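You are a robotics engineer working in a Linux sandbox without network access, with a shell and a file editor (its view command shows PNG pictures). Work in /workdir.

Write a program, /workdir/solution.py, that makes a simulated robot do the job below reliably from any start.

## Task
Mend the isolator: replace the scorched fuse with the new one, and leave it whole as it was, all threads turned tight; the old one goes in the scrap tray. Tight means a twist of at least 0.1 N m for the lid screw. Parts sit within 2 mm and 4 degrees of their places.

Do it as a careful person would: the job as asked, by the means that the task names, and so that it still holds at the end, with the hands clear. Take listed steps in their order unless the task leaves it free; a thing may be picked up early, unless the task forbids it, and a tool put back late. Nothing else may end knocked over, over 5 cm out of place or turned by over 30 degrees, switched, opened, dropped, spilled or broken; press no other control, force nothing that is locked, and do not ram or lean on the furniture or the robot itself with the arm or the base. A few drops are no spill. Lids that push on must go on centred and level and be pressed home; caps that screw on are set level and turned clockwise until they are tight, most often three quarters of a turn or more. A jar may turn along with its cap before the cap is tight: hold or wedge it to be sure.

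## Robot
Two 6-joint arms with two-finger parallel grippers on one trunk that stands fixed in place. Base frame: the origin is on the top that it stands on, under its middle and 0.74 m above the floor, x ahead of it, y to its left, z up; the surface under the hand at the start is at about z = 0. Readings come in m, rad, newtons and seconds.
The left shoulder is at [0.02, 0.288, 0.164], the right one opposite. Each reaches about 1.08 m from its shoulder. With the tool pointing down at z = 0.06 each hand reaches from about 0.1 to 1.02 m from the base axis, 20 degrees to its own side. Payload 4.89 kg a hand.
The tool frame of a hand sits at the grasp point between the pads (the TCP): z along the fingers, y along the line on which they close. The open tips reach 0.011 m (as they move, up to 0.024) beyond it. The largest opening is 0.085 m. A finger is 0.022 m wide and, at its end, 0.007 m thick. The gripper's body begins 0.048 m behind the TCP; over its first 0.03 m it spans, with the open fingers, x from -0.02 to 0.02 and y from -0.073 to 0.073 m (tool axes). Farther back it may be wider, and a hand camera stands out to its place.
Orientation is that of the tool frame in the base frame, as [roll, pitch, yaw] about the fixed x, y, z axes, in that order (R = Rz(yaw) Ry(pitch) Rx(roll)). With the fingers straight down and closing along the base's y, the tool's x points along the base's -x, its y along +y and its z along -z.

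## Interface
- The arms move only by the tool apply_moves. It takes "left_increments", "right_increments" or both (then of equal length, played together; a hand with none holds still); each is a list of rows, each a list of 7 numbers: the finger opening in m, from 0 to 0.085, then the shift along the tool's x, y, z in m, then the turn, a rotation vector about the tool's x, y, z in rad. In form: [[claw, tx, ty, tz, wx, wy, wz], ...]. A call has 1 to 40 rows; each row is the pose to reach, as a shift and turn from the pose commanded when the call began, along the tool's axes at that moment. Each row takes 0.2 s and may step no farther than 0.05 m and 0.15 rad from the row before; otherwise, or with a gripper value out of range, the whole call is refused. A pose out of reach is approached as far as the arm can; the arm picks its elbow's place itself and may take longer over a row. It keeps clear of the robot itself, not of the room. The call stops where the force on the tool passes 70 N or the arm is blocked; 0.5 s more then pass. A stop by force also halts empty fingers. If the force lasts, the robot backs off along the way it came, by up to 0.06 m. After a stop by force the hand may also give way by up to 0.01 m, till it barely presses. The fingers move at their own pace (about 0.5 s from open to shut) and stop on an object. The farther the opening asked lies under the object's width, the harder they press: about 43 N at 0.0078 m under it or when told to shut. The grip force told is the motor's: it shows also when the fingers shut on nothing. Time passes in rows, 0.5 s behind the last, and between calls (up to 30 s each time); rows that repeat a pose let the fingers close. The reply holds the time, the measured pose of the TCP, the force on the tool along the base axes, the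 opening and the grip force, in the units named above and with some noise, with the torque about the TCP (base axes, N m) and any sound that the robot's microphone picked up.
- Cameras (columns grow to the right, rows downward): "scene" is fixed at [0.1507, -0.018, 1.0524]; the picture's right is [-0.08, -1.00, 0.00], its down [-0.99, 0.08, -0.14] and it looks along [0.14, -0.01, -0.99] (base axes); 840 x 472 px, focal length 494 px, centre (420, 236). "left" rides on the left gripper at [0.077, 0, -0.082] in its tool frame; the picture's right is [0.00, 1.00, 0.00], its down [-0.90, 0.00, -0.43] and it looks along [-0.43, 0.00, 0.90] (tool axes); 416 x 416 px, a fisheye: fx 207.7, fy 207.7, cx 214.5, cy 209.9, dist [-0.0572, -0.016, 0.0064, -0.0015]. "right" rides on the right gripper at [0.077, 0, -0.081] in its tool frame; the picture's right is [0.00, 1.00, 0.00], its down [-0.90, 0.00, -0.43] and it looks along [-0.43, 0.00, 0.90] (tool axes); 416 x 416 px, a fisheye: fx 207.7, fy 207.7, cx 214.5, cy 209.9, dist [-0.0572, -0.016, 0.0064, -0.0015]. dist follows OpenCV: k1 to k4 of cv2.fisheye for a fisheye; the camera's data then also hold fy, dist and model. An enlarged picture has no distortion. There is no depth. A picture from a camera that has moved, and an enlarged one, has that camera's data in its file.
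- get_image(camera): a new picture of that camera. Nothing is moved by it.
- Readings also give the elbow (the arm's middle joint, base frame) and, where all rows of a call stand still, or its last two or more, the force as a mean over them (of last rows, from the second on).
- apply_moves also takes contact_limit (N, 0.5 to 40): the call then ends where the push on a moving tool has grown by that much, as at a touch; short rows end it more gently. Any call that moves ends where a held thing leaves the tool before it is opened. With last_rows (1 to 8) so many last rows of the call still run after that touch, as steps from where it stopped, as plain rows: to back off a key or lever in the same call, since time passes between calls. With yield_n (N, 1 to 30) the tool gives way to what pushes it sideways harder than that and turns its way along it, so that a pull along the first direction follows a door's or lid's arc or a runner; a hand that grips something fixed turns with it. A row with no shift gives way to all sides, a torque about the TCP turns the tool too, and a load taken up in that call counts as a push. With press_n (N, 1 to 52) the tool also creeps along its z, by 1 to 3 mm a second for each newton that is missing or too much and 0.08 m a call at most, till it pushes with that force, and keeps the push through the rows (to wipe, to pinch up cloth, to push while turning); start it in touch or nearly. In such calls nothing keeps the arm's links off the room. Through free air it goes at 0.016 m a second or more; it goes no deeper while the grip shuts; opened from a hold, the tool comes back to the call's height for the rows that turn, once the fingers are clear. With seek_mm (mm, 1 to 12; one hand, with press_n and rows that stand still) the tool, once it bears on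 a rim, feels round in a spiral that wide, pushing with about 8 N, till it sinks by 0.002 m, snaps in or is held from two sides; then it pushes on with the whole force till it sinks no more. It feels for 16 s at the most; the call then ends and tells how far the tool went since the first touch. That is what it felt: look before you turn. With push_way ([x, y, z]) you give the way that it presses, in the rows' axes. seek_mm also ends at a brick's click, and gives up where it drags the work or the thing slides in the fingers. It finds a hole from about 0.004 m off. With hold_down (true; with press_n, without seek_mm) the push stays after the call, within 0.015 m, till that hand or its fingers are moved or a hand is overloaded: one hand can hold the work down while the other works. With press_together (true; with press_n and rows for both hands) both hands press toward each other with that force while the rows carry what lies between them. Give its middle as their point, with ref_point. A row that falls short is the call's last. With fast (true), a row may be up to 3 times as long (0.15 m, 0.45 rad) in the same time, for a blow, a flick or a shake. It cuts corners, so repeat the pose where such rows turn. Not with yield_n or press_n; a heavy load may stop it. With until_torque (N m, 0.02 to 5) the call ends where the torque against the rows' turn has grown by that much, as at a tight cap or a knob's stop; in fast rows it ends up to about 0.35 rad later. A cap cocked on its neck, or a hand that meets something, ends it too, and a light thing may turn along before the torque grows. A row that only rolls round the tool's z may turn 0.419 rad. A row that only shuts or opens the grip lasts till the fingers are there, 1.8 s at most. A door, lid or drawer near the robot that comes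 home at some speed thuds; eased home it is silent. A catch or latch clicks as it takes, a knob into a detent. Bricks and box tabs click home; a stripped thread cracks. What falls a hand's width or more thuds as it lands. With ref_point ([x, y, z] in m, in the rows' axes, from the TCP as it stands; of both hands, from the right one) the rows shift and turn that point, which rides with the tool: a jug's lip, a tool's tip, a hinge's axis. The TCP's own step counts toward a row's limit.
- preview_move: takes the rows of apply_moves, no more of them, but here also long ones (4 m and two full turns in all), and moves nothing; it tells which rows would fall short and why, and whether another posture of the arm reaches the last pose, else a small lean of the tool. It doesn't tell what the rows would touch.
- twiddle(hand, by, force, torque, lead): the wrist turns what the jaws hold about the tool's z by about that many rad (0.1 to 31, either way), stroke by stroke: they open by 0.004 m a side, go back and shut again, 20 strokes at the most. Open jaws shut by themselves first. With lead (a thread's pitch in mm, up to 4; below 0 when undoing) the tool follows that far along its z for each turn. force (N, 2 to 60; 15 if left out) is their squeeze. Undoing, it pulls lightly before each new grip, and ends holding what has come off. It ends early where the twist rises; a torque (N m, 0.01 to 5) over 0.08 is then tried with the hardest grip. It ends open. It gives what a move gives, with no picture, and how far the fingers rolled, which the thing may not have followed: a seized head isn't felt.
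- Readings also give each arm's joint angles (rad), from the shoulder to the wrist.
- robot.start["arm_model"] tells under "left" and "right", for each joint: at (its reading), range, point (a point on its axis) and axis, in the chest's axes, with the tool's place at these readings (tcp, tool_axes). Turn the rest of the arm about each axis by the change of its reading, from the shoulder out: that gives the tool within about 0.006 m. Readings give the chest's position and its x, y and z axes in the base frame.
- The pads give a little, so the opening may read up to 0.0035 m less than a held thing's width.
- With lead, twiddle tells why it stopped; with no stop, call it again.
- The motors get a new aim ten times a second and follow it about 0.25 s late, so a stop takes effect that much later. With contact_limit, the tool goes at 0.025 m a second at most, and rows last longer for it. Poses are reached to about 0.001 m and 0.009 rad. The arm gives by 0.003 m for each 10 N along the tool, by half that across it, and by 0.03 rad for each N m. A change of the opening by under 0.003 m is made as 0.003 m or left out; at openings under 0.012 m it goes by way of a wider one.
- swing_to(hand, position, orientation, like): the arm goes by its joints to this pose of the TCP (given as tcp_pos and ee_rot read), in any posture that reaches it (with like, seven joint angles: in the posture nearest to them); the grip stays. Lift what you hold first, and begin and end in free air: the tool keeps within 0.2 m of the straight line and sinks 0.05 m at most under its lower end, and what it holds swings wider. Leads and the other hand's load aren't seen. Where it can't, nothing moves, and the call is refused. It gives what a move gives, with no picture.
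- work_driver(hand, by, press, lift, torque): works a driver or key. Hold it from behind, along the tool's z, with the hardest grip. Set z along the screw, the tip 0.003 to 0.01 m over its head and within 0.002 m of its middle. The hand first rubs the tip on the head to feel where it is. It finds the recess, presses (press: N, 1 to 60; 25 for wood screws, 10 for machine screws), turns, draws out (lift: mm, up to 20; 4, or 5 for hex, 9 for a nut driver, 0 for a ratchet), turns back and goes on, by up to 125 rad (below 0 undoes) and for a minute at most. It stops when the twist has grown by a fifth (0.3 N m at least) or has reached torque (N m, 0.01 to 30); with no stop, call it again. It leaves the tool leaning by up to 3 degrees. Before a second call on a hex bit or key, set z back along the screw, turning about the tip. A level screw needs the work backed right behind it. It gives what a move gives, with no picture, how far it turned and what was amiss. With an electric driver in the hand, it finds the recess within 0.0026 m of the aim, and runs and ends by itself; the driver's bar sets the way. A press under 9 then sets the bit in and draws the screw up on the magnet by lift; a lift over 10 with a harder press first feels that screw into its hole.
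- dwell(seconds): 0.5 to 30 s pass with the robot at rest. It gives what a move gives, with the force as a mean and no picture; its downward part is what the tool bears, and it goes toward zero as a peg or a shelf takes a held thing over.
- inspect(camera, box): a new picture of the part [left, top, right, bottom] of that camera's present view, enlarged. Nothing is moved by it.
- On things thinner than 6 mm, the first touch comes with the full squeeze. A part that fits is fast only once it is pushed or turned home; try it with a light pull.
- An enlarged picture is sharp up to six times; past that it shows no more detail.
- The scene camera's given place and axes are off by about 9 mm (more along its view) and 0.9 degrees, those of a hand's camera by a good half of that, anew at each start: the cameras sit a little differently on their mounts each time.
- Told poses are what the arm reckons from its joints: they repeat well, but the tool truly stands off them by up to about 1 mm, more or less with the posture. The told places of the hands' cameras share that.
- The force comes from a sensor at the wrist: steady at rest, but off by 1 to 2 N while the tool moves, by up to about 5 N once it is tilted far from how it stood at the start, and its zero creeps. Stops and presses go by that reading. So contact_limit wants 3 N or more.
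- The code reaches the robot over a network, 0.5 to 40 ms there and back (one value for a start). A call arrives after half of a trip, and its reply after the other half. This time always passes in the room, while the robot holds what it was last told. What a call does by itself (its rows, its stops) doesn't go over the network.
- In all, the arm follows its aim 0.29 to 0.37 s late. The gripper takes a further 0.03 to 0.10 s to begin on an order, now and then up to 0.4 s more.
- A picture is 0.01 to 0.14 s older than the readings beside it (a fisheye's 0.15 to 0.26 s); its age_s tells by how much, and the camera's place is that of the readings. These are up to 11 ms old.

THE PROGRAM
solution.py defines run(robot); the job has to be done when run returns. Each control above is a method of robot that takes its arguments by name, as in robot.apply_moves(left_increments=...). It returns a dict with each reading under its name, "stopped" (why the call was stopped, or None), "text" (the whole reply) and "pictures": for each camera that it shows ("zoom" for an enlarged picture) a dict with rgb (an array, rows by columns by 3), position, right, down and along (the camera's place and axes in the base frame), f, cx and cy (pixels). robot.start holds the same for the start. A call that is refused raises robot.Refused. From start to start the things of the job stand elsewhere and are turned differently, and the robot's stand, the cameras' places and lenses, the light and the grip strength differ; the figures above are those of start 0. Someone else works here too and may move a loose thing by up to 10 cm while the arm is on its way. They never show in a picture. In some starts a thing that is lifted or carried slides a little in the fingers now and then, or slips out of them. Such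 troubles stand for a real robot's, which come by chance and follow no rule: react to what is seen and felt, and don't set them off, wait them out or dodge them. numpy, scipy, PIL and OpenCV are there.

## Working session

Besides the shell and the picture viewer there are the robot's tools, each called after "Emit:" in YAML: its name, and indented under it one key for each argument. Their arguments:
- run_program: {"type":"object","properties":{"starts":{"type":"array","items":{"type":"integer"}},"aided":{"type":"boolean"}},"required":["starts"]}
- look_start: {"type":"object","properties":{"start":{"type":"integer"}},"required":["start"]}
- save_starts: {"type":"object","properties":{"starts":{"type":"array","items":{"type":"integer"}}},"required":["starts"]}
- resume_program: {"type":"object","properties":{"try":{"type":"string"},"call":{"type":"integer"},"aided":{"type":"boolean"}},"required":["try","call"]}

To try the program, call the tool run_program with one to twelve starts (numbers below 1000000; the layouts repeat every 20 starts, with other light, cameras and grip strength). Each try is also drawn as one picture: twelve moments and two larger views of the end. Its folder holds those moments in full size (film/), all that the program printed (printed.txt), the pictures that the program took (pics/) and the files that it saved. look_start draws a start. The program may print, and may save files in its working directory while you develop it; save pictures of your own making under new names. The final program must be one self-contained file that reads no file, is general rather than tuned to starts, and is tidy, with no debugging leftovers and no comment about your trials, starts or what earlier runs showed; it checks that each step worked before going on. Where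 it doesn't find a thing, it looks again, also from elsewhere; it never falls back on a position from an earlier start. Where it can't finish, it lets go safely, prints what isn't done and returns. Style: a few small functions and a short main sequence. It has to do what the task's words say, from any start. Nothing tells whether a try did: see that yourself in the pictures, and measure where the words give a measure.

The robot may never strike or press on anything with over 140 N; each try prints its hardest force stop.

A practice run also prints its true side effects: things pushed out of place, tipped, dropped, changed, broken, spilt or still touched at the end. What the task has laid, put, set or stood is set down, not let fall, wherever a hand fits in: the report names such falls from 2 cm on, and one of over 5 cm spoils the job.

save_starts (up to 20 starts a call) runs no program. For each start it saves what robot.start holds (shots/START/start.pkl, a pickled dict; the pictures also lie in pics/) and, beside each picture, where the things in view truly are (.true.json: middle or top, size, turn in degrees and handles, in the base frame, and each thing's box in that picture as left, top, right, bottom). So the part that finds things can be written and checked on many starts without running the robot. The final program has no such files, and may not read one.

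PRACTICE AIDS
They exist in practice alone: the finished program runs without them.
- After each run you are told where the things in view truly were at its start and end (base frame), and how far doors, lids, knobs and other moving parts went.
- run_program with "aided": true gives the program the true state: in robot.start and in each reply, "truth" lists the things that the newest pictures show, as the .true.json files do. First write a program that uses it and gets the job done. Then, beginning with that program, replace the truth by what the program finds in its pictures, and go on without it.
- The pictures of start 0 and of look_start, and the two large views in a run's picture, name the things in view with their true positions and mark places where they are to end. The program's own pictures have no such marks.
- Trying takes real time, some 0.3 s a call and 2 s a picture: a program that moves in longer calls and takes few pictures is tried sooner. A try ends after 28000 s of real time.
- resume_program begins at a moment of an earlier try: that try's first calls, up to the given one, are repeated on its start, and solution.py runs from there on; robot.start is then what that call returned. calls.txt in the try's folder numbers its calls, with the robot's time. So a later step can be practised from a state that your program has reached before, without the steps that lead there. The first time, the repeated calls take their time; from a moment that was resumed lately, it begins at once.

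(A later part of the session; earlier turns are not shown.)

```bash
cd /workdir; cat > solution.py <<'E'
import numpy as np
from scipy.spatial.transform import Rotation as Rot
def run(robot):
    r=robot.inspect(camera='scene', box=[320,15,450,90]); print(r['text'], {k:v for k,v in r['pictures']['zoom'].items() if k!='rgb'}, r['pictures']['zoom']['rgb'].shape)
    robot.inspect(camera='scene', box=[440,15,570,90])
    robot.inspect(camera='scene', box=[330,85,460,165])
    robot.inspect(camera='scene', box=[435,85,565,165])
    robot.inspect(camera='scene', box=[360,225,500,315])
    r=robot.get_image(camera='right'); print(r['text']); print(r.keys())
    r=robot.inspect(camera='right', box=[160,160,260,260]); print(r['text'], {k:v for k,v in r['pictures']['zoom'].items() if k!='rgb'}, r['pictures']['zoom']['rgb'].shape)
    r=robot.inspect(camera='right', box=[100,100,300,300]); print(r['text'], {k:v for k,v in r['pictures']['zoom'].items() if k!='rgb'}, r['pictures']['zoom']['rgb'].shape)
    r=robot.apply_moves(right_increments=[[0.085,0.01,0,0,0,0,0]]); print(r['text'], r.keys(), r['pictures'].keys())
    r=robot.preview_move(right_increments=[[0.085,0.01,0,0,0,0,0]]); print(r)
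    print(dir(robot))
E
```

```text
(no output)
```

Emit:
run_program:
  starts: [9]
  aided: true

```text
start 9: the program ran to its end; ended at 1 s after 10 calls; force stops 0; side effects: none; picture: runs/002_start9/film.png
truly, at the start (base frame, m): isolator middle [0.311, -0.123, 0.026], turned -91.0 degrees; isolator lid middle [0.318, -0.123, 0.059], turned -91.0 degrees; new fuse middle [0.436, -0.213, 0.011], turned 161.0 degrees; lid screw middle [0.32, -0.035, 0.049], turned -91.0 degrees; lid screw middle [0.316, -0.211, 0.049], turned -91.0 degrees; orange service plug middle [0.317, -0.171, 0.057], turned -91.0 degrees; scrap top [0.32, 0.135, 0.004], turned -88.0 degrees; leaflet middle [0.646, -0.176, 0.133], turned -94.0 degrees; scrap tray middle [0.32, 0.135, 0.011], turned -88.0 degrees; fuse rest middle [0.35, -0.305, 0.009], turned -87.0 degrees; return tags bin middle [0.695, 0.41, 0.04], turned -88.0 degrees
truly, at the end (base frame, m): isolator middle [0.311, -0.123, 0.026], turned -91.0 degrees; isolator lid middle [0.318, -0.123, 0.059], turned -91.0 degrees; new fuse middle [0.436, -0.213, 0.011], turned 161.0 degrees; lid screw middle [0.32, -0.035, 0.049], turned -91.0 degrees; lid screw middle [0.316, -0.211, 0.049], turned -91.0 degrees; orange service plug middle [0.317, -0.171, 0.057], turned -91.0 degrees; scrap top [0.32, 0.135, 0.004], turned -88.0 degrees; leaflet middle [0.646, -0.176, 0.133], turned -94.0 degrees; scrap tray middle [0.32, 0.135, 0.011], turned -88.0 degrees; fuse rest middle [0.35, -0.305, 0.009], turned -87.0 degrees; electric cross screwdriver middle [0.211, -0.493, 0.159], turned -115.0 degrees; return tags bin middle [0.695, 0.41, 0.04], turned -88.0 degrees
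'time', 'left_tcp_pos', 'left_ee_rot', 'left_ft_force', 'left_moment', 'left_finger_gap', 'left_grasp_force', 'left_joint angles', 'left_elbow', 'right_tcp_pos', 'right_ee_rot', 'right_ft_force', 'right_moment', 'right_finger_gap', 'right_grasp_force', 'right_joint angles', 'right_elbow', "right joints allow a turn about the tool's z of", 'chest position', 'chest axes', 'truth', 'pictures']) dict_keys([])
{'stopped': None, 'text': 'every row is in reach', 'every row is in reach': '', 'truth': [{'name': 'isolator', 'centre': [0.311, -0.123, 0.026], 'size': [0.244, 0.137, 0.052], 'yaw': -91.0, 'tilt': 0, 'foot_top_z': [0.0, 0.052]}, {'name': 'isolator lid', 'centre': [0.318, -0.123, 0.059], 'size': [0.2, 0.11, 0.026], 'yaw': -91.0, 'tilt': 0, 'foot_top_z': [0.046, 0.072]}, {'name': 'new fuse', 'centre': [0.436, -0.213, 0.011], 'size': [0.058, 0.022, 0.022], 'yaw': 161.0, 'tilt': 0, 'foot_top_z': [0.0, 0.022]}, {'name': 'lid screw', 'centre': [0.32, -0.035, 0.049], 'size': [0.011, 0.011, 0.022], 'yaw': -91.0, 'tilt': 0, 'foot_top_z': [0.038, 0.06]}, {'name': 'lid screw', 'centre': [0.316, -0.211, 0.049], 'size': [0.011, 0.011, 0.022], 'yaw': -91.0, 'tilt': 0, 'foot_top_z': [0.038, 0.06]}, {'name': 'orange service plug', 'centre': [0.317, -0.171, 0.057], 'size': [0.034, 0.048, 0.054], 'yaw': -91.0, 'tilt': 0, 'foot_top_z': [0.03, 0.084]}, {'name': 'scrap', 'top': [0.32, 0.135, 0.004], 'size': [0.124, 0.094], 'yaw': -88.0}, {'name': 'leaflet', 'centre': [0.646, -0.176, 0.133], 'size': [0.42, 0.193, 0.265], 'yaw': -94.0, 'tilt': 0, 'foot_top_z': [0.0, 0.265]}, {'name': 'scrap tray', 'centre': [0.32, 0.135, 0.011], 'size': [0.13, 0.1, 0.022], 'yaw': -88.0, 'tilt': 0, 'foot_top_z': [0.0, 0.022]}, {'name': 'fuse rest', 'centre': [0.35, -0.305, 0.009], 'size': [0.076, 0.052, 0.017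], 'yaw': -87.0, 'tilt': 0, 'foot_top_z': [0.0, 0.017]}, {'name': 'return tags bin', 'centre': [0.695, 0.41, 0.04], 'size': [0.17, 0.12, 0.08], 'yaw': -88.0, 'tilt': 0, 'foot_top_z': [0.0, 0.08]}], 'pictures': {}}
['Refused', '__class__', '__copy__', '__deepcopy__', '__delattr__', '__dict__', '__dir__', '__doc__', '__eq__', '__firstlineno__', '__format__', '__ge__', '__getattr__', '__getattribute__', '__getstate__', '__gt__', '__hash__', '__init__', '__init_subclass__', '__le__', '__lt__', '__module__', '__ne__', '__new__', '__reduce__', '__reduce_ex__', '__repr__', '__setattr__', '__sizeof__', '__static_attributes__', '__str__', '__subclasshook__', '__weakref__', '_answer', '_n', 'start']
```

```bash
cd /workdir; ls -R runs/002_start9; cat runs/002_start9/calls.txt; head -c 5000 runs/002_start9/printed.txt; python3 -c "
from PIL import Image
import glob
fs=sorted(glob.glob('runs/002_start9/pics/*zoom.png'))
ims=[Image.open(f) for f in fs]
print([i.size for i in ims])
w,h=ims[0].size
W=Image.new('RGB',(2*w,2*h+60))
for j in range(4): W.paste(ims[j],((j%2)*w,(j//2)*h))
W.save('/tmp/a.png')
"
```

```text
runs/002_start9:
calls.txt
film
film.png
pics
printed.txt
solution.py

runs/002_start9/film:
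00_0s.png
01_0s.png
02_0s.png
03_0s.png
04_0s.png
05_0s.png
06_1s.png
07_1s.png
08_1s.png
09_1s.png
10_1s.png
11_1s.png

runs/002_start9/pics:
000_left.json
000_left.png
000_right.json
000_right.png
000_scene.json
000_scene.png
001_zoom.json
001_zoom.png
002_zoom.json
002_zoom.png
003_zoom.json
003_zoom.png
004_zoom.json
004_zoom.png
005_zoom.json
005_zoom.png
006_right.json
006_right.png
007_zoom.json
007_zoom.png
008_zoom.json
008_zoom.png
1 0.0 s inspect
2 0.1 s inspect
3 0.1 s inspect
4 0.1 s inspect
5 0.2 s inspect
6 0.2 s get_image
7 0.2 s inspect
8 0.2 s inspect
9 1.2 s apply_moves
10 1.2 s preview_move
6.29 times; it has an f, cx and cy of its own {'position': array([ 0.1524, -0.0896,  1.0199]), 'right': array([-0.0758, -0.9971,  0.    ]), 'down': array([-0.9713,  0.0738, -0.2261]), 'along': array([ 0.2255, -0.0171, -0.9741]), 'f': 3212.8, 'cx': 640.3, 'cy': 1390.8, 'age_s': 0.04} (472, 840, 3)
taken
dict_keys(['stopped', 'text', 'taken', 'truth', 'pictures'])
3.95 times; it has an f, cx and cy of its own {'position': array([ 0.5392, -0.3977,  0.3711]), 'right': array([-1.e-04,  1.e+00, -8.e-04]), 'down': array([9.031e-01, 3.000e-04, 4.294e-01]), 'along': array([ 4.294e-01, -8.000e-04, -9.031e-01]), 'f': 820.0, 'cx': 227.3, 'cy': 207.6, 'age_s': 0.216} (416, 416, 3)
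1.59 times; it has an f, cx and cy of its own {'position': array([ 0.5392, -0.3977,  0.3711]), 'right': array([ 0.e+00,  1.e+00, -8.e-04]), 'down': array([9.031e-01, 3.000e-04, 4.294e-01]), 'along': array([ 4.294e-01, -8.000e-04, -9.031e-01]), 'f': 330.7, 'cx': 245.9, 'cy': 234.3, 'age_s': 0.213} (416, 416, 3)
time: 1.2
left_tcp_pos: [0.5505, 0.1092, 0.3217]
left_ee_rot: [3.142, 0.0, -3.142]
left_ft_force: [-0.1, 0.0, 0.1]
left_moment: [0.01, -0.02, 0.0]
left_finger_gap: 0.0852
left_grasp_force: 0.0
left_joint angles: [0.332, 0.173, 0.0, 1.447, 1.62, 1.571, 0.332]
left_elbow: [0.1269, 0.3898, 0.5829]
right_tcp_pos: [0.606, -0.396, 0.29]
right_ee_rot: [3.142, 0.0, -3.142]
right_ft_force: [0.4, 0.2, 0.2]
right_moment: [-0.04, 0.08, 0.0]
right_finger_gap: 0.0852
right_grasp_force: 0.0
right_joint angles: [-0.204, 0.098, 0.0, 1.614, 1.712, 1.571, -0.204]
right_elbow: [0.1019, -0.422, 0.587]
right joints allow a turn about the tool's z of: [3.142, -2.793]
chest position: [-0.0002, -0.0, 0.1641]
chest axes: [[1.0, 0.0, 0.0], [0.0, 1.0, 0.0], [0.0, 0.0, 1.0]] dict_keys(['stopped', 'text', 'time', 'left_tcp_pos', 'left_ee_rot', 'left_ft_force', 'left_moment', 'left_finger_gap', 'left_grasp_force', 'left_joint angles', 'left_elbow', 'right_tcp_pos', 'right_ee_rot', 'right_ft_force', 'right_moment', 'right_finger_gap', 'right_grasp_force', 'right_joint angles', 'right_elbow', "right joints allow a turn about the tool's z of", 'chest position', 'chest axes', 'truth', 'pictures']) dict_keys([])
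{'stopped': None, 'text': 'every row is in reach', 'every row is in reach': '', 'truth': [{'name': 'isolator', 'centre': [0.311, -0.123, 0.026], 'size': [0.244, 0.137, 0.052], 'yaw': -91.0, 'tilt': 0, 'foot_top_z': [0.0, 0.052]}, {'name': 'isolator lid', 'centre': [0.318, -0.123, 0.059], 'size': [0.2, 0.11, 0.026], 'yaw': -91.0, 'tilt': 0, 'foot_top_z': [0.046, 0.072]}, {'name': 'new fuse', 'centre': [0.436, -0.213, 0.011], 'size': [0.058, 0.022, 0.022], 'yaw': 161.0, 'tilt': 0, 'foot_top_z': [0.0, 0.022]}, {'name': 'lid screw', 'centre': [0.32, -0.035, 0.049], 'size': [0.011, 0.011, 0.022], 'yaw': -91.0, 'tilt': 0, 'foot_top_z': [0.038, 0.06]}, {'name': 'lid screw', 'centre': [0.316, -0.211, 0.049], 'size': [0.011, 0.011, 0.022], 'yaw': -91.0, 'tilt': 0, 'foot_top_z': [0.038, 0.06]}, {'name': 'orange service plug', 'centre': [0.317, -0.171, 0.057], 'size': [0.034, 0.048, 0.054], 'yaw': -91.0, 'tilt': 0, 'foot_top_z': [0.03, 0.084]}, {'name': 'scrap', 'top': [0.32, 0.135, 0.004], 'size': [0.124, 0.094], 'yaw': -88.0}, {'name': 'leaflet', 'centre': [0.646, -0.176, 0.133], 'size': [0.42, 0.193, 0.265], 'yaw': -94.0, 'tilt': 0, 'foot_top_z': [0.0, 0.265]}, {'name': 'scrap tray', 'centre': [0.32, 0.135, 0.011], 'size': [0.13, 0.1, 0.022], 'yaw': -88.0, 'tilt': 0, 'foot_top_z': [0.0, 0.022]}, {'name': 'fuse rest', 'centre': [0.35, -0.305, 0.009], 'size': [0.076, 0.052, 0.017], 'yaw': -87.0, 'tilt': 0, 'foot_top_z': [0.0, 0.017]}, {'name': 'return tags bin', 'centre': [0.695, 0.41, 0.04], 'size': [0.17, 0.12, 0.08], 'yaw': -88.0, 'tilt': 0, 'foot_top_z': [0.0, 0.08]}], 'pictures': {}}
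['Refused', '__class__', '__copy__', '__deepcopy__', '__delattr__', '__dict__', '__dir__', '__doc__', '__eq__', '__firstlineno__', '__format__', '__ge__', '__getattr__', '__getattribute__', '__getstate__', '__gt__', '__hash__', '__init__', '__init_subclass__', '__le__', '__lt__', '__module__', '__ne__', '__new__', '__reduce__', '__reduce_ex__', '__repr__', '__setattr__', '__sizeof__', '__static_attributes__', '__str__', '__subclasshook__', '__weakref__', '_answer', '_n', 'start']
[(840, 472), (840, 472), (840, 472), (840, 472), (840, 472), (416, 416), (416, 416)]
```

View /tmp/a.png

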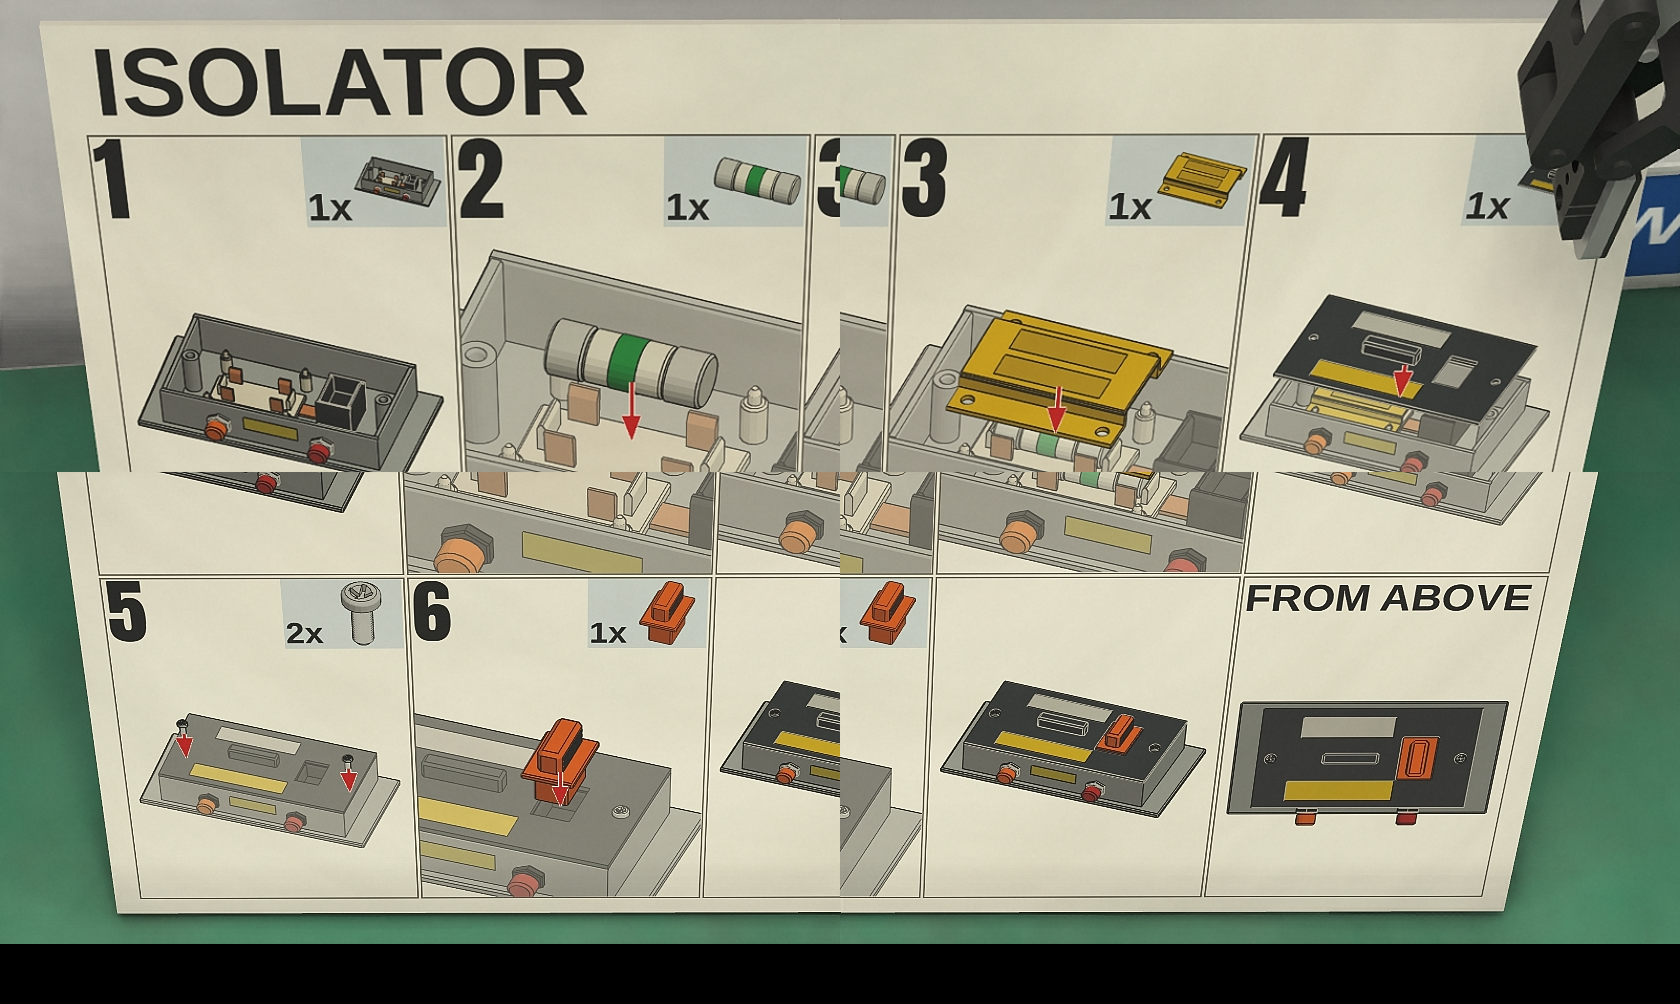

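```bash
mkdir -p /workdir/dev; cd /workdir; cat > dev/lib0.py <<'E'
import numpy as np, pickle, cv2
from scipy.spatial.transform import Rotation as Rot
np.set_printoptions(precision=4, suppress=True, linewidth=200)
def down(yaw, tilt=0.0):
    """tool down; yaw = direction of -tool x (where camera looks); tilt>0 turns camera view toward straight down"""
    return Rot.from_euler('z',yaw).as_matrix() @ np.diag([-1.,1,-1]) @ Rot.from_euler('y',tilt).as_matrix()
class Arm:
    def __init__(s, robot, side):
        s.robot, s.side = robot, side
        s.read(robot.start); s.claw=0.085 if s.gap>0.08 else max(0,s.gap-0.008)
        s.sync()
    def sync(s): s.cp, s.cR = s.p.copy(), s.R.copy()
    def read(s, r):
        k=s.side+'_'
        s.r=r; s.p=np.array(r[k+'tcp_pos']); s.R=Rot.from_euler('xyz',r[k+'ee_rot']).as_matrix()
        s.F=np.array(r[k+'ft_force']); s.M=np.array(r[k+'moment']); s.gap=r[k+'finger_gap']; s.q=np.array(r[k+'joint angles']); s.gf=r[k+'grasp_force']
        return r
    def show(s,tag=''):
        extra=[l for l in s.r['text'].split('\n') if not l.startswith(('left','right','chest','time'))]
        print(f"{tag:14s} t{s.r['time']:.1f} {s.side[0]} p{s.p} e{Rot.from_matrix(s.R).as_euler('xyz')} F{s.F} M{s.M} gap {s.gap} gf {s.gf} stop {s.r['stopped']} {extra}")
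    def rows(s,p,R,claw,step,rstep=0.14,hold=0):
        t=s.cR.T@(p-s.cp); w=Rot.from_matrix(s.cR.T@R).as_rotvec()
        n=int(max(1,np.ceil(np.linalg.norm(t)/step),np.ceil(np.linalg.norm(w)/rstep)))
        return [[claw,*(t*min(i,n)/n),*(w*min(i,n)/n)] for i in range(1,n+1+hold)]
    def go(s,p=None,R=None,claw=None,step=0.04,hold=0,tag=None,**kw):
        p=s.cp if p is None else np.array(p,float); R=s.cR if R is None else R
        if claw is not None: s.claw=claw
        rows=s.rows(p,R,s.claw,step,hold=hold)
        if len(rows)>40:
            w=Rot.from_matrix(s.cR.T@R).as_rotvec()
            r=s.go((p+s.cp)/2,s.cR@Rot.from_rotvec(w/2).as_matrix(),step=step,**kw)
            if r['stopped']: return r
            return s.go(p,R,step=step,hold=hold,tag=tag,**kw)
        r=s.read(s.robot.apply_moves(**{s.side+'_increments':[[float(x) for x in a] for a in rows]},**kw))
        if r['stopped'] or 'press_n' in kw or 'yield_n' in kw or np.linalg.norm(s.p-p)>0.012: s.sync()
        else: s.cp,s.cR=p.copy(),R.copy()
        if tag or r['stopped']: s.show(tag or '')
        return r
    def by(s,d,**kw): return s.go(s.cp+np.array(d),**kw)
    def zoom(s,P,half):
        pic=s.robot.get_image(camera=s.side)['pictures'][s.side]
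        u=project(pic,np.array([P]))[0]
        return s.robot.inspect(camera=s.side,box=[int(u[0]-half),int(u[1]-half),int(u[0]+half),int(u[1]+half)])['pictures']['zoom']
    def view(s,P,yaw,dist,tilt,half):
        R=down(yaw,tilt); along=R@np.array([-0.43,0,0.903]); c=np.array(P)-along*dist
        s.go(c-R@np.array([0.077,0,-0.082]),R,hold=2,tag='view')
        return s.zoom(P,half)
def project(pic,P):
    A=np.array([pic['right'],pic['down'],pic['along']]); X=(np.array(P)-pic['position'])@A.T
    if pic.get('model')=='fisheye':
        r=np.hypot(X[:,0],X[:,1]); th=np.arctan2(r,X[:,2]); k=pic['dist']
        d=th*(1+k[0]*th**2+k[1]*th**4+k[2]*th**6+k[3]*th**8)/np.maximum(r,1e-9)
        return np.c_[pic['f']*d*X[:,0]+pic['cx'],pic['fy']*d*X[:,1]+pic['cy']]
    return np.c_[pic['f']*X[:,0]/X[:,2]+pic['cx'],pic['f']*X[:,1]/X[:,2]+pic['cy']]
def T(truth,name): return [t for t in truth if t['name'].startswith(name)]
def TT(truth,name): return [t for t in truth if t['name']==name]
def Rz(a): return Rot.from_euler('z',a).as_matrix()
E
cat > dev/e1.py <<'E'
def run(robot):
    a=Arm(robot,'right'); tr=robot.start['truth']
    lid=TT(tr,'isolator lid')[0]; c=np.array(lid['centre']); y=np.radians(lid['yaw'])
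    a.view(c,y+np.pi/2,0.35,0.443,70)
    a.view(c,y+np.pi/2,0.25,0.0,90)
    a.zoom(c+Rz(y)@[0.06,0,0],45)
    a.zoom(c+Rz(y)@[-0.06,0,0],45)
    a.zoom(c+Rz(y)@[0.0,-0.06,-0.03],45)
    a.by([0,0,0.15])
    s=TT(tr,'screw stand')[0]
    a.view(s['centre'],0,0.35,0.443,33)
    a.view(s['centre'],0,0.3,0.0,33)
    a.zoom(TT(tr,'fuse rest')[0]['centre'],33)
    a.zoom(TT(tr,'new fuse')[0]['centre'],33)
    d=TT(tr,'electric cross screwdriver')[0]; c=np.array(d['centre'])
    a.view(c+[0,0,-0.04],-1.0,0.3,-0.5,80)
    a.zoom(c+[0,0,-0.06],35)
    a.view(c+[0,0,-0.04],-1.9,0.3,-0.5,80)
    a.zoom(c+[0,0,-0.06],35)
E
cat > dev/mk.sh <<'E'
#!/bin/bash
cat /workdir/dev/lib0.py /workdir/dev/$1.py > /workdir/solution.py
E
chmod +x dev/mk.sh; dev/mk.sh e1
cat > dev/mont.py <<'E'
import sys,glob
from PIL import Image, ImageDraw
def mont(fs,cols=4,out='/tmp/a.png',size=None):
    ims=[Image.open(f).convert('RGB') for f in fs]
    if size: ims=[i.resize((size,int(size*i.size[1]/i.size[0])),Image.LANCZOS) for i in ims]
    w=max(i.size[0] for i in ims);h=max(i.size[1] for i in ims)
    W=Image.new('RGB',(cols*w,h*((len(ims)+cols-1)//cols)))
    for j,(i,f) in enumerate(zip(ims,fs)):
        ImageDraw.Draw(i).text((3,3),f.split('/')[-1][:22],fill=(255,0,255))
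        W.paste(i,((j%cols)*w,(j//cols)*h))
    W.save(out)
if __name__=='__main__':
    mont(sys.argv[2:],int(sys.argv[1]))
E
```

```text
(no output)
```

Emit:
run_program:
  starts: [0]
  aided: true

```text
start 0: the program ran to its end; ended at 17 s after 33 calls; force stops 0; side effects: none; picture: runs/003_start0/film.png
truly, at the start (base frame, m): isolator middle [0.219, -0.066, 0.026], turned -84.0 degrees; isolator lid middle [0.225, -0.065, 0.059], turned -84.0 degrees; new fuse middle [0.46, -0.15, 0.011], turned -80.0 degrees; lid screw middle [0.216, 0.023, 0.049], turned -84.0 degrees; lid screw middle [0.235, -0.152, 0.049], turned -84.0 degrees; orange service plug middle [0.231, -0.113, 0.057], turned -84.0 degrees; scrap top [0.37, 0.185, 0.004], turned -88.0 degrees; electric cross screwdriver middle [0.434, -0.406, 0.159], turned -72.0 degrees; way bar (green end pushed in: it drives in; red: o middle [0.429, -0.407, 0.108], slid to 0.005 (shut -0.005, open 0.005); leaflet middle [0.692, -0.159, 0.133], turned -90.0 degrees; electric cross screwdriver shaft middle [0.435, -0.406, 0.055], turned to -0.0 degrees (shut 0.0, open 360.0); tool block middle [0.435, -0.405, 0.035], turned -72.0 degrees; fuse rest middle [0.4, -0.255, 0.009], turned -87.0 degrees; scrap tray middle [0.37, 0.185, 0.011], turned -88.0 degrees; screw stand middle [0.315, -0.255, 0.009], turned -92.0 degrees
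truly, at the end (base frame, m): isolator middle [0.219, -0.066, 0.026], turned -84.0 degrees; isolator lid middle [0.225, -0.065, 0.059], turned -84.0 degrees; new fuse middle [0.46, -0.15, 0.011], turned -80.0 degrees; lid screw middle [0.216, 0.023, 0.049], turned -84.0 degrees; lid screw middle [0.235, -0.152, 0.049], turned -84.0 degrees; orange service plug middle [0.231, -0.113, 0.057], turned -84.0 degrees; scrap top [0.37, 0.185, 0.004], turned -88.0 degrees; electric cross screwdriver middle [0.434, -0.406, 0.159], turned -72.0 degrees; way bar (green end pushed in: it drives in; red: o middle [0.429, -0.407, 0.108], slid to 0.005 (shut -0.005, open 0.005); electric cross screwdriver shaft middle [0.435, -0.406, 0.055], turned to -0.0 degrees (shut 0.0, open 360.0); tool block middle [0.435, -0.405, 0.035], turned -72.0 degrees; fuse rest middle [0.4, -0.255, 0.009], turned -87.0 degrees; leaflet middle [0.692, -0.159, 0.133], turned -90.0 degrees; screw stand middle [0.315, -0.255, 0.009], turned -92.0 degrees; scrap tray middle [0.37, 0.185, 0.011], turned -88.0 degrees
truly, parts that move: way bar (green end pushed in: it drives in; red: o slides from -5 (shut) to 5 (open) mm: 5 at the start, 5 to 5 on the way, 5 at the end; electric cross screwdriver shaft turns from 0 (shut) to 360 (open) degrees: -0 at the start, -0 to -0 on the way, -0 at the end
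view           t2.9 r p[ 0.2584 -0.0616  0.3022] e[ 3.14  -0.443 -3.035] F[-1.5 -1.4 -1.8] M[ 0.2  -0.07 -0.02] gap 0.0852 gf 0.0 stop None []
view           t4.9 r p[ 0.1947 -0.0682  0.203 ] e[-3.14   0.    -3.035] F[-0.8  0.5  0.3] M[-0.07 -0.12 -0.01] gap 0.0852 gf 0.0 stop None []
view           t9.3 r p[ 0.3488 -0.2555  0.2522] e[ 3.137 -0.44  -3.14 ] F[-1.4 -1.3 -2.4] M[ 0.19  0.01 -0.02] gap 0.0852 gf 0.0 stop None []
view           t11.3 r p[ 0.2633 -0.2549  0.1978] e[-3.138  -0.002  -3.1412] F[-0.7  0.   0.1] M[ 0.   -0.11  0.  ] gap 0.0852 gf 0.0 stop None []
view           t14.3 r p[ 0.3604 -0.2915  0.2595] e[3.141 0.503 2.145] F[-1.5  1.5 -0.4] M[-0.19 -0.34 -0.01] gap 0.0852 gf 0.0 stop None []
view           t17.0 r p[ 0.4781 -0.2768  0.2595] e[3.138 0.501 1.239] F[-1.6 -0.5 -1.7] M[-0.01 -0.26  0.13] gap 0.0852 gf 0.1 stop None []
```

```bash
cd /workdir; python3 dev/mont.py 4 runs/003_start0/pics/*zoom.png
```

```text
(no output)
```

View /tmp/a.png

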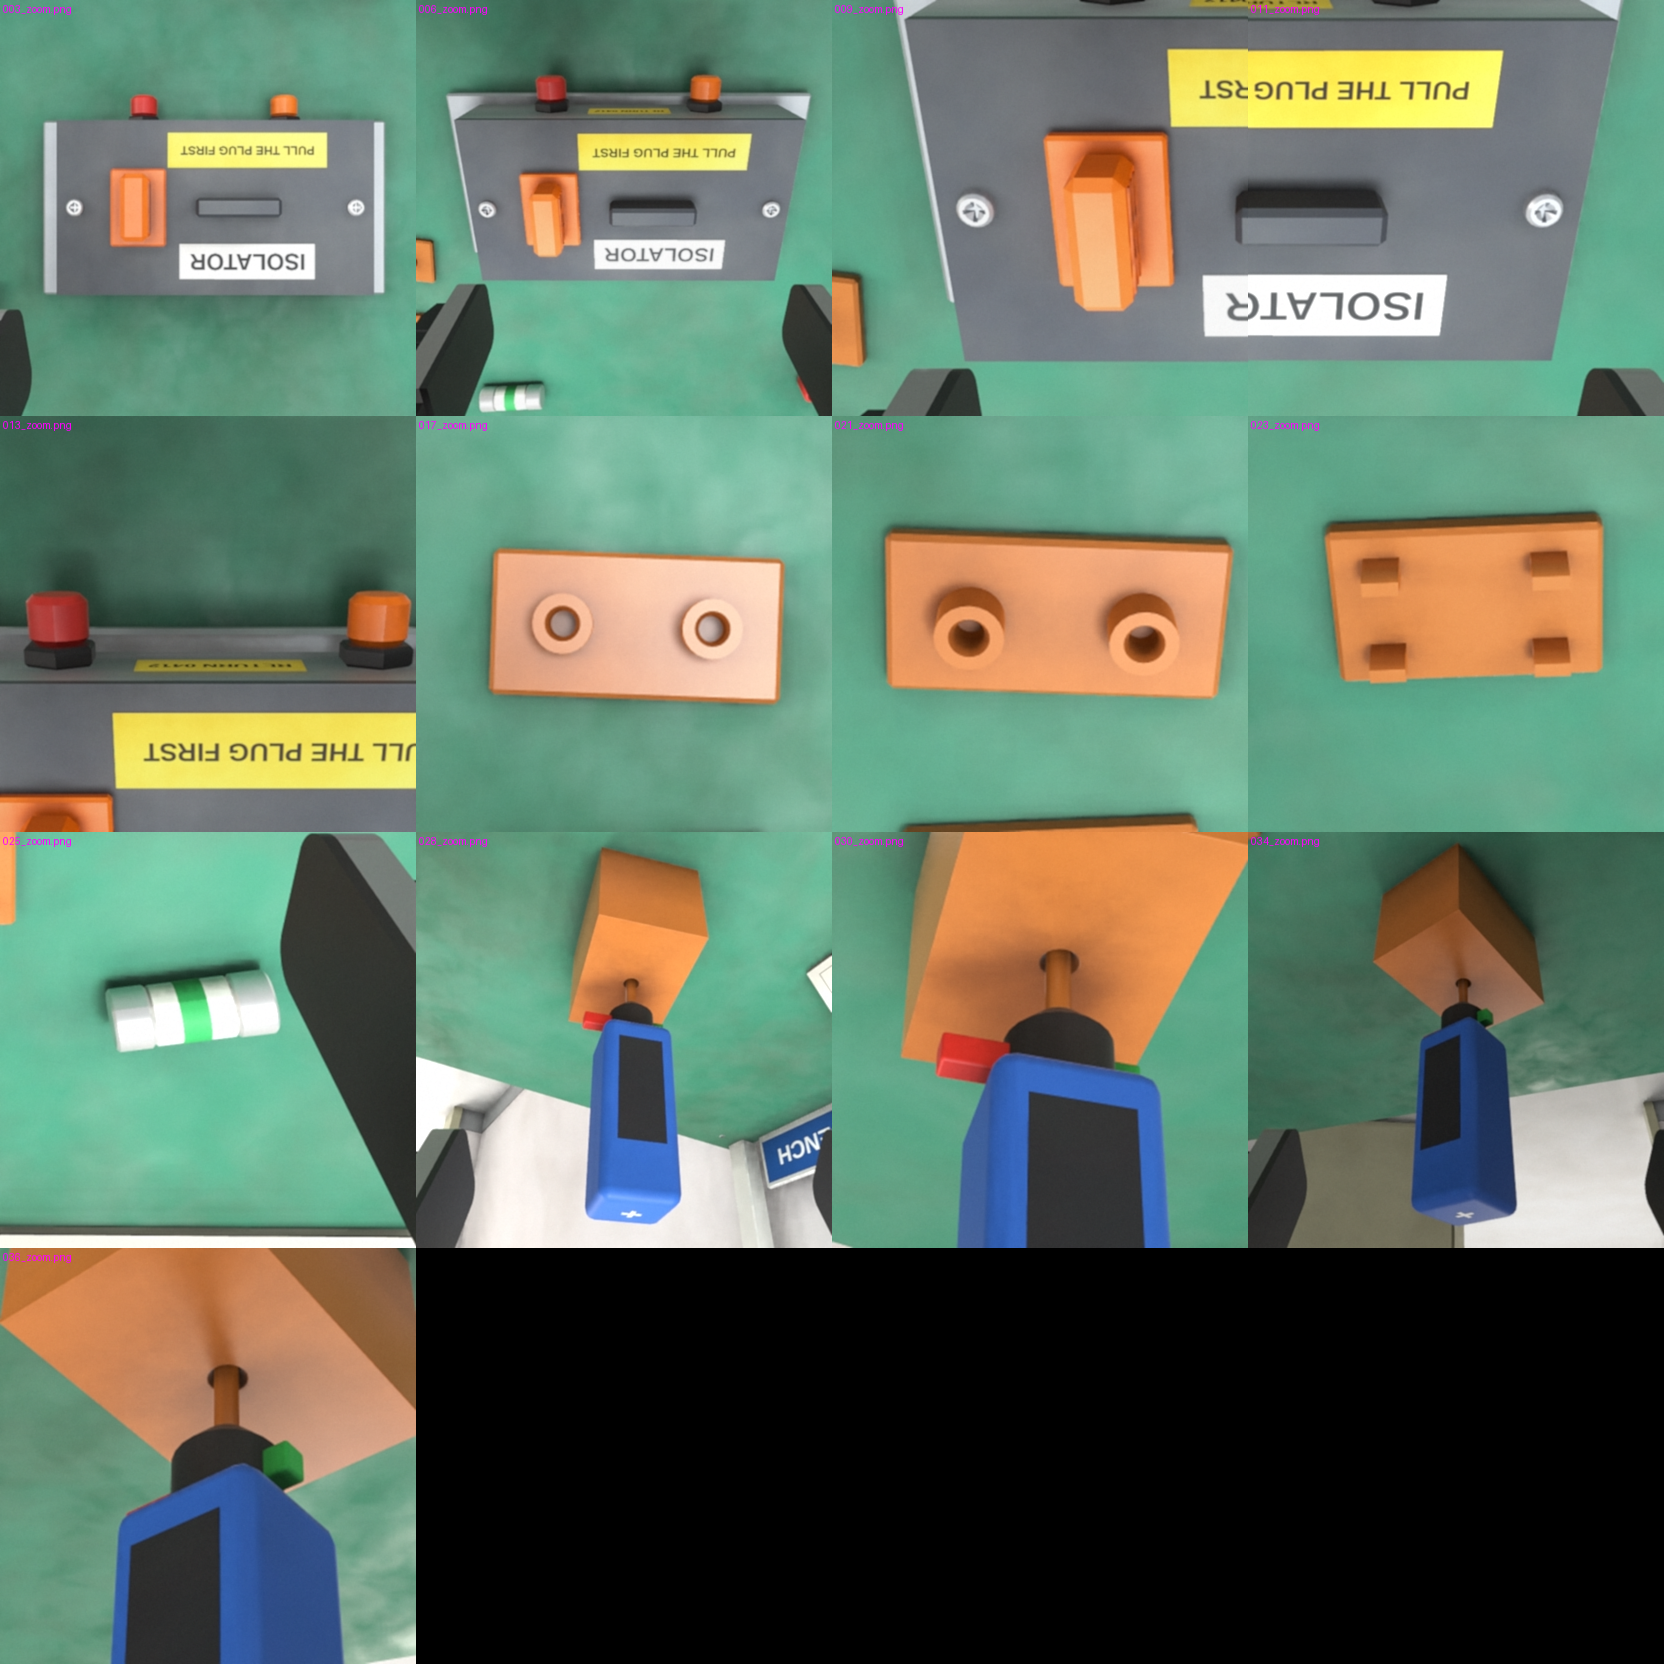

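View /workdir/runs/003_start0/film.png

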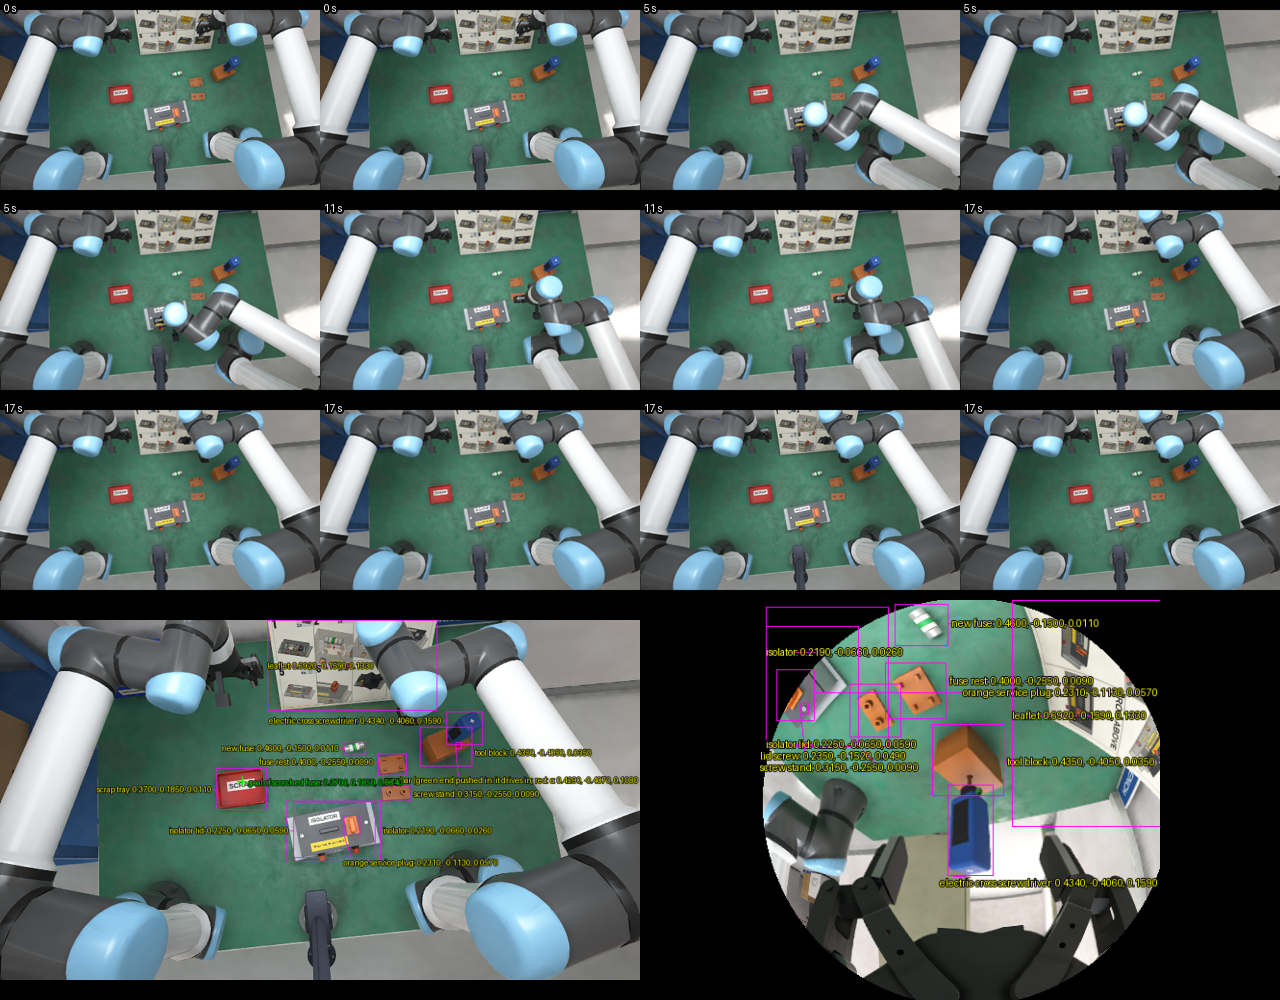

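```bash
cd /workdir; cat > dev/e2.py <<'E'
def run(robot):
    a=Arm(robot,'right'); tr=robot.start['truth']
    lid=TT(tr,'isolator lid')[0]; c=np.array(lid['centre']); c[2]=0; y=np.radians(lid['yaw'])
    L=lambda x,yy,z: c+Rz(y)@[x,yy,z]
    # finger length vs opening
    for w in (0.0,0.02,0.04,0.06,0.085):
        a.go([0.36,0.0,0.04],down(0),claw=w,hold=3)
        a.go([0.36,0.0,0.0],contact_limit=4,step=0.002,tag='touch%.2f'%w)
        a.go([0.36,0.0,0.04])
    a.go([0.36,0,0.2])
    a.go(L(0.048,0,0.15),down(y+np.pi/2),claw=0.03)
    a.go(L(0.048,0,0.086),contact_limit=5,tag='down')
    a.zoom(L(0.048,0,0.07),60)
    a.go(claw=0.0,hold=3,tag='grip')
    for k in range(8):
        r=a.by([0,0,0.004],step=0.002,tag='pull')
        a.robot.get_image(camera='scene')
        r=a.robot.dwell(seconds=0.5)
        print([(t['name'],t['centre'],t.get('tilt')) for t in r['truth'] if 'isolator'==t['name'] or 'plug' in t['name']])
    a.by([0,0,0.05],tag='up')
    a.zoom(a.p+[0,0,-0.03],50)
    a.zoom(L(0.048,0,0.055),50)
E
dev/mk.sh e2
```

```text
(no output)
```

Emit:
run_program:
  starts: [0]
  aided: true

```text
start 0: the program ran to its end; ended at 58 s after 50 calls; force stops 0; side effects: wj service plug is still touched; picture: runs/004_start0/film.png
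truly, at the start (base frame, m): isolator middle [0.219, -0.066, 0.026], turned -84.0 degrees; isolator lid middle [0.225, -0.065, 0.059], turned -84.0 degrees; new fuse middle [0.46, -0.15, 0.011], turned -80.0 degrees; lid screw middle [0.216, 0.023, 0.049], turned -84.0 degrees; lid screw middle [0.235, -0.152, 0.049], turned -84.0 degrees; orange service plug middle [0.231, -0.113, 0.057], turned -84.0 degrees; scrap top [0.37, 0.185, 0.004], turned -88.0 degrees; electric cross screwdriver middle [0.434, -0.406, 0.159], turned -72.0 degrees; way bar (green end pushed in: it drives in; red: o middle [0.429, -0.407, 0.108], slid to 0.005 (shut -0.005, open 0.005); leaflet middle [0.692, -0.159, 0.133], turned -90.0 degrees; electric cross screwdriver shaft middle [0.435, -0.406, 0.055], turned to -0.0 degrees (shut 0.0, open 360.0); tool block middle [0.435, -0.405, 0.035], turned -72.0 degrees; fuse rest middle [0.4, -0.255, 0.009], turned -87.0 degrees; scrap tray middle [0.37, 0.185, 0.011], turned -88.0 degrees; screw stand middle [0.315, -0.255, 0.009], turned -92.0 degrees
truly, at the end (base frame, m): isolator middle [0.219, -0.066, 0.026], turned -84.0 degrees; isolator lid middle [0.225, -0.065, 0.059], turned -84.0 degrees; new fuse middle [0.46, -0.15, 0.011], turned -80.0 degrees; lid screw middle [0.216, 0.022, 0.049], turned -84.0 degrees; lid screw middle [0.235, -0.153, 0.049], turned -84.0 degrees; orange service plug middle [0.23, -0.113, 0.137], turned -84.0 degrees; scrap top [0.37, 0.185, 0.004], turned -88.0 degrees; screw stand middle [0.315, -0.255, 0.009], turned -92.0 degrees; fuse rest middle [0.4, -0.255, 0.009], turned -87.0 degrees; scrap tray middle [0.37, 0.185, 0.011], turned -88.0 degrees; electric cross screwdriver middle [0.434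, -0.406, 0.159], turned -72.0 degrees; way bar (green end pushed in: it drives in; red: o middle [0.429, -0.407, 0.108], slid to 0.005 (shut -0.005, open 0.005); electric cross screwdriver shaft middle [0.435, -0.406, 0.055], turned to -0.0 degrees (shut 0.0, open 360.0); tool block middle [0.435, -0.405, 0.035], turned -72.0 degrees; leaflet middle [0.692, -0.159, 0.133], turned -90.0 degrees
truly, parts that move: way bar (green end pushed in: it drives in; red: o slides from -5 (shut) to 5 (open) mm: 5 at the start, 5 to 5 on the way, 5 at the end; electric cross screwdriver shaft turns from 0 (shut) to 360 (open) degrees: -0 at the start, -0 to -0 on the way, -0 at the end
w 17 (right hand): the force on the tool changed by as much as was asked; the commanded pose now lies on the row's line, as far along as the tool got"]
down           t35.7 r p[ 0.2298 -0.1126  0.0859] e[ 3.136  0.002 -3.032] F[-0.7 -0.3  1. ] M[-0.01 -0.06  0.  ] gap 0.03 gf 0.5 stop None []
grip           t37.7 r p[ 0.2296 -0.1131  0.087 ] e[ 3.138  0.002 -3.032] F[-2.4 -1.9  4.2] M[ 0.03 -0.14  0.  ] gap 0.016 gf 42.2 stop None []
pull           t39.0 r p[ 0.2296 -0.1131  0.087 ] e[ 3.136  0.002 -3.032] F[-0.3 -0.1 -6.3] M[ 0.11 -0.18 -0.01] gap 0.016 gf 43.3 stop None []
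[('isolator', [0.219, -0.066, 0.026], 0), ('orange service plug', [0.231, -0.113, 0.057], 0)]
pull           t41.4 r p[ 0.2292 -0.1131  0.0874] e[ 3.14   0.002 -3.034] F[ -1.3   1.2 -18.4] M[ 0.03 -0.19 -0.09] gap 0.016 gf 42.8 stop None []
[('isolator', [0.219, -0.066, 0.026], 0), ('orange service plug', [0.23, -0.113, 0.058], 0)]
pull           t43.8 r p[ 0.2299 -0.1124  0.0973] e[ 3.14   0.    -3.034] F[-1.4  0.2 -1.1] M[-0.08 -0.08 -0.03] gap 0.016 gf 42.9 stop None ['heard: pop']
[('isolator', [0.219, -0.066, 0.026], 0), ('orange service plug', [0.231, -0.112, 0.067], 0)]
pull           t46.2 r p[ 0.2298 -0.1124  0.1011] e[ 3.14   0.002 -3.034] F[-0.9 -0.6 -1.3] M[ 0.05 -0.09 -0.02] gap 0.016 gf 42.7 stop None []
[('isolator', [0.219, -0.066, 0.026], 0), ('orange service plug', [0.231, -0.112, 0.071], 0)]
pull           t48.6 r p[ 0.2297 -0.1126  0.105 ] e[ 3.14   0.002 -3.034] F[-0.4  0.1 -1.1] M[-0.01 -0.08 -0.03] gap 0.016 gf 43.6 stop None []
[('isolator', [0.219, -0.066, 0.026], 0), ('orange service plug', [0.231, -0.112, 0.075], 0)]
pull           t51.0 r p[ 0.2299 -0.1127  0.1092] e[ 3.14   0.002 -3.034] F[-0.4 -0.3 -1.5] M[ 0.03 -0.08 -0.02] gap 0.016 gf 42.9 stop None []
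[('isolator', [0.219, -0.066, 0.026], 0), ('orange service plug', [0.231, -0.113, 0.079], 0)]
pull           t53.4 r p[ 0.2297 -0.1129  0.1133] e[ 3.14   0.002 -3.034] F[-0.8 -0.3 -1.4] M[ 0.04 -0.12 -0.02] gap 0.016 gf 42.8 stop None []
[('isolator', [0.219, -0.066, 0.026], 0), ('orange service plug', [0.231, -0.113, 0.083], 0)]
pull           t55.8 r p[ 0.2296 -0.1128  0.1171] e[ 3.14   0.002 -3.034] F[-0.5 -0.1 -1.3] M[ 0.   -0.09 -0.01] gap 0.016 gf 43.2 stop None []
[('isolator', [0.219, -0.066, 0.026], 0), ('orange service plug', [0.231, -0.113, 0.087], 0)]
up             t58.0 r p[ 0.2295 -0.1127  0.1674] e[ 3.14   0.002 -3.034] F[-1.3  0.3 -1.6] M[-0.06 -0.18 -0.01] gap 0.016 gf 42.7 stop None []
```

```bash
cd /workdir; head -12 runs/004_start0/printed.txt | cut -c1-330; python3 dev/mont.py 3 runs/004_start0/pics/*zoom.png
```

```text
touch0.00      t6.2 r p[ 0.3595 -0.0002  0.024 ] e[-3.141 -0.002  3.14 ] F[-0.9  0.4  0.7] M[-0.07 -0.14  0.  ] gap 0.0 gf 34.9 stop stopped in row 11 (right hand): the force on the tool changed by as much as was asked; the commanded pose now lies on the row's line, as far along as the tool got ["stopped in row 11 (right hand): 
touch0.02      t11.2 r p[0.3604 0.0003 0.0242] e[-3.141 -0.002  3.14 ] F[-0.6 -0.2 -0.2] M[ 0.01 -0.1   0.01] gap 0.02 gf 0.0 stop stopped in row 10 (right hand): the force on the tool changed by as much as was asked; the commanded pose now lies on the row's line, as far along as the tool got ["stopped in row 10 (right hand): th
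touch0.04      t16.4 r p[ 0.3595 -0.0005  0.0225] e[-3.1412  0.004  -3.136 ] F[-0.4  0.2  0.7] M[-0.03 -0.09  0.01] gap 0.04 gf 0.1 stop stopped in row 11 (right hand): the force on the tool changed by as much as was asked; the commanded pose now lies on the row's line, as far along as the tool got ["stopped in row 11 (right han
touch0.06      t21.9 r p[0.3604 0.0008 0.0189] e[ 3.1412 -0.002   3.139 ] F[-1.   0.1  1. ] M[-0.02 -0.18  0.02] gap 0.06 gf 0.0 stop stopped in row 13 (right hand): the force on the tool changed by as much as was asked; the commanded pose now lies on the row's line, as far along as the tool got ["stopped in row 13 (right hand):
touch0.09      t28.2 r p[ 0.3603 -0.0007  0.0109] e[ 3.1412 -0.002   3.139 ] F[-0.4  0.2  0.4] M[-0.02 -0.09  0.  ] gap 0.0848 gf 0.3 stop stopped in row 17 (right hand): the force on the tool changed by as much as was asked; the commanded pose now lies on the row's line, as far along as the tool got ["stopped in row 17 (right h
down           t35.7 r p[ 0.2298 -0.1126  0.0859] e[ 3.136  0.002 -3.032] F[-0.7 -0.3  1. ] M[-0.01 -0.06  0.  ] gap 0.03 gf 0.5 stop None []
grip           t37.7 r p[ 0.2296 -0.1131  0.087 ] e[ 3.138  0.002 -3.032] F[-2.4 -1.9  4.2] M[ 0.03 -0.14  0.  ] gap 0.016 gf 42.2 stop None []
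pull           t39.0 r p[ 0.2296 -0.1131  0.087 ] e[ 3.136  0.002 -3.032] F[-0.3 -0.1 -6.3] M[ 0.11 -0.18 -0.01] gap 0.016 gf 43.3 stop None []
[('isolator', [0.219, -0.066, 0.026], 0), ('orange service plug', [0.231, -0.113, 0.057], 0)]
pull           t41.4 r p[ 0.2292 -0.1131  0.0874] e[ 3.14   0.002 -3.034] F[ -1.3   1.2 -18.4] M[ 0.03 -0.19 -0.09] gap 0.016 gf 42.8 stop None []
[('isolator', [0.219, -0.066, 0.026], 0), ('orange service plug', [0.23, -0.113, 0.058], 0)]
pull           t43.8 r p[ 0.2299 -0.1124  0.0973] e[ 3.14   0.    -3.034] F[-1.4  0.2 -1.1] M[-0.08 -0.08 -0.03] gap 0.016 gf 42.9 stop None ['heard: pop']
```

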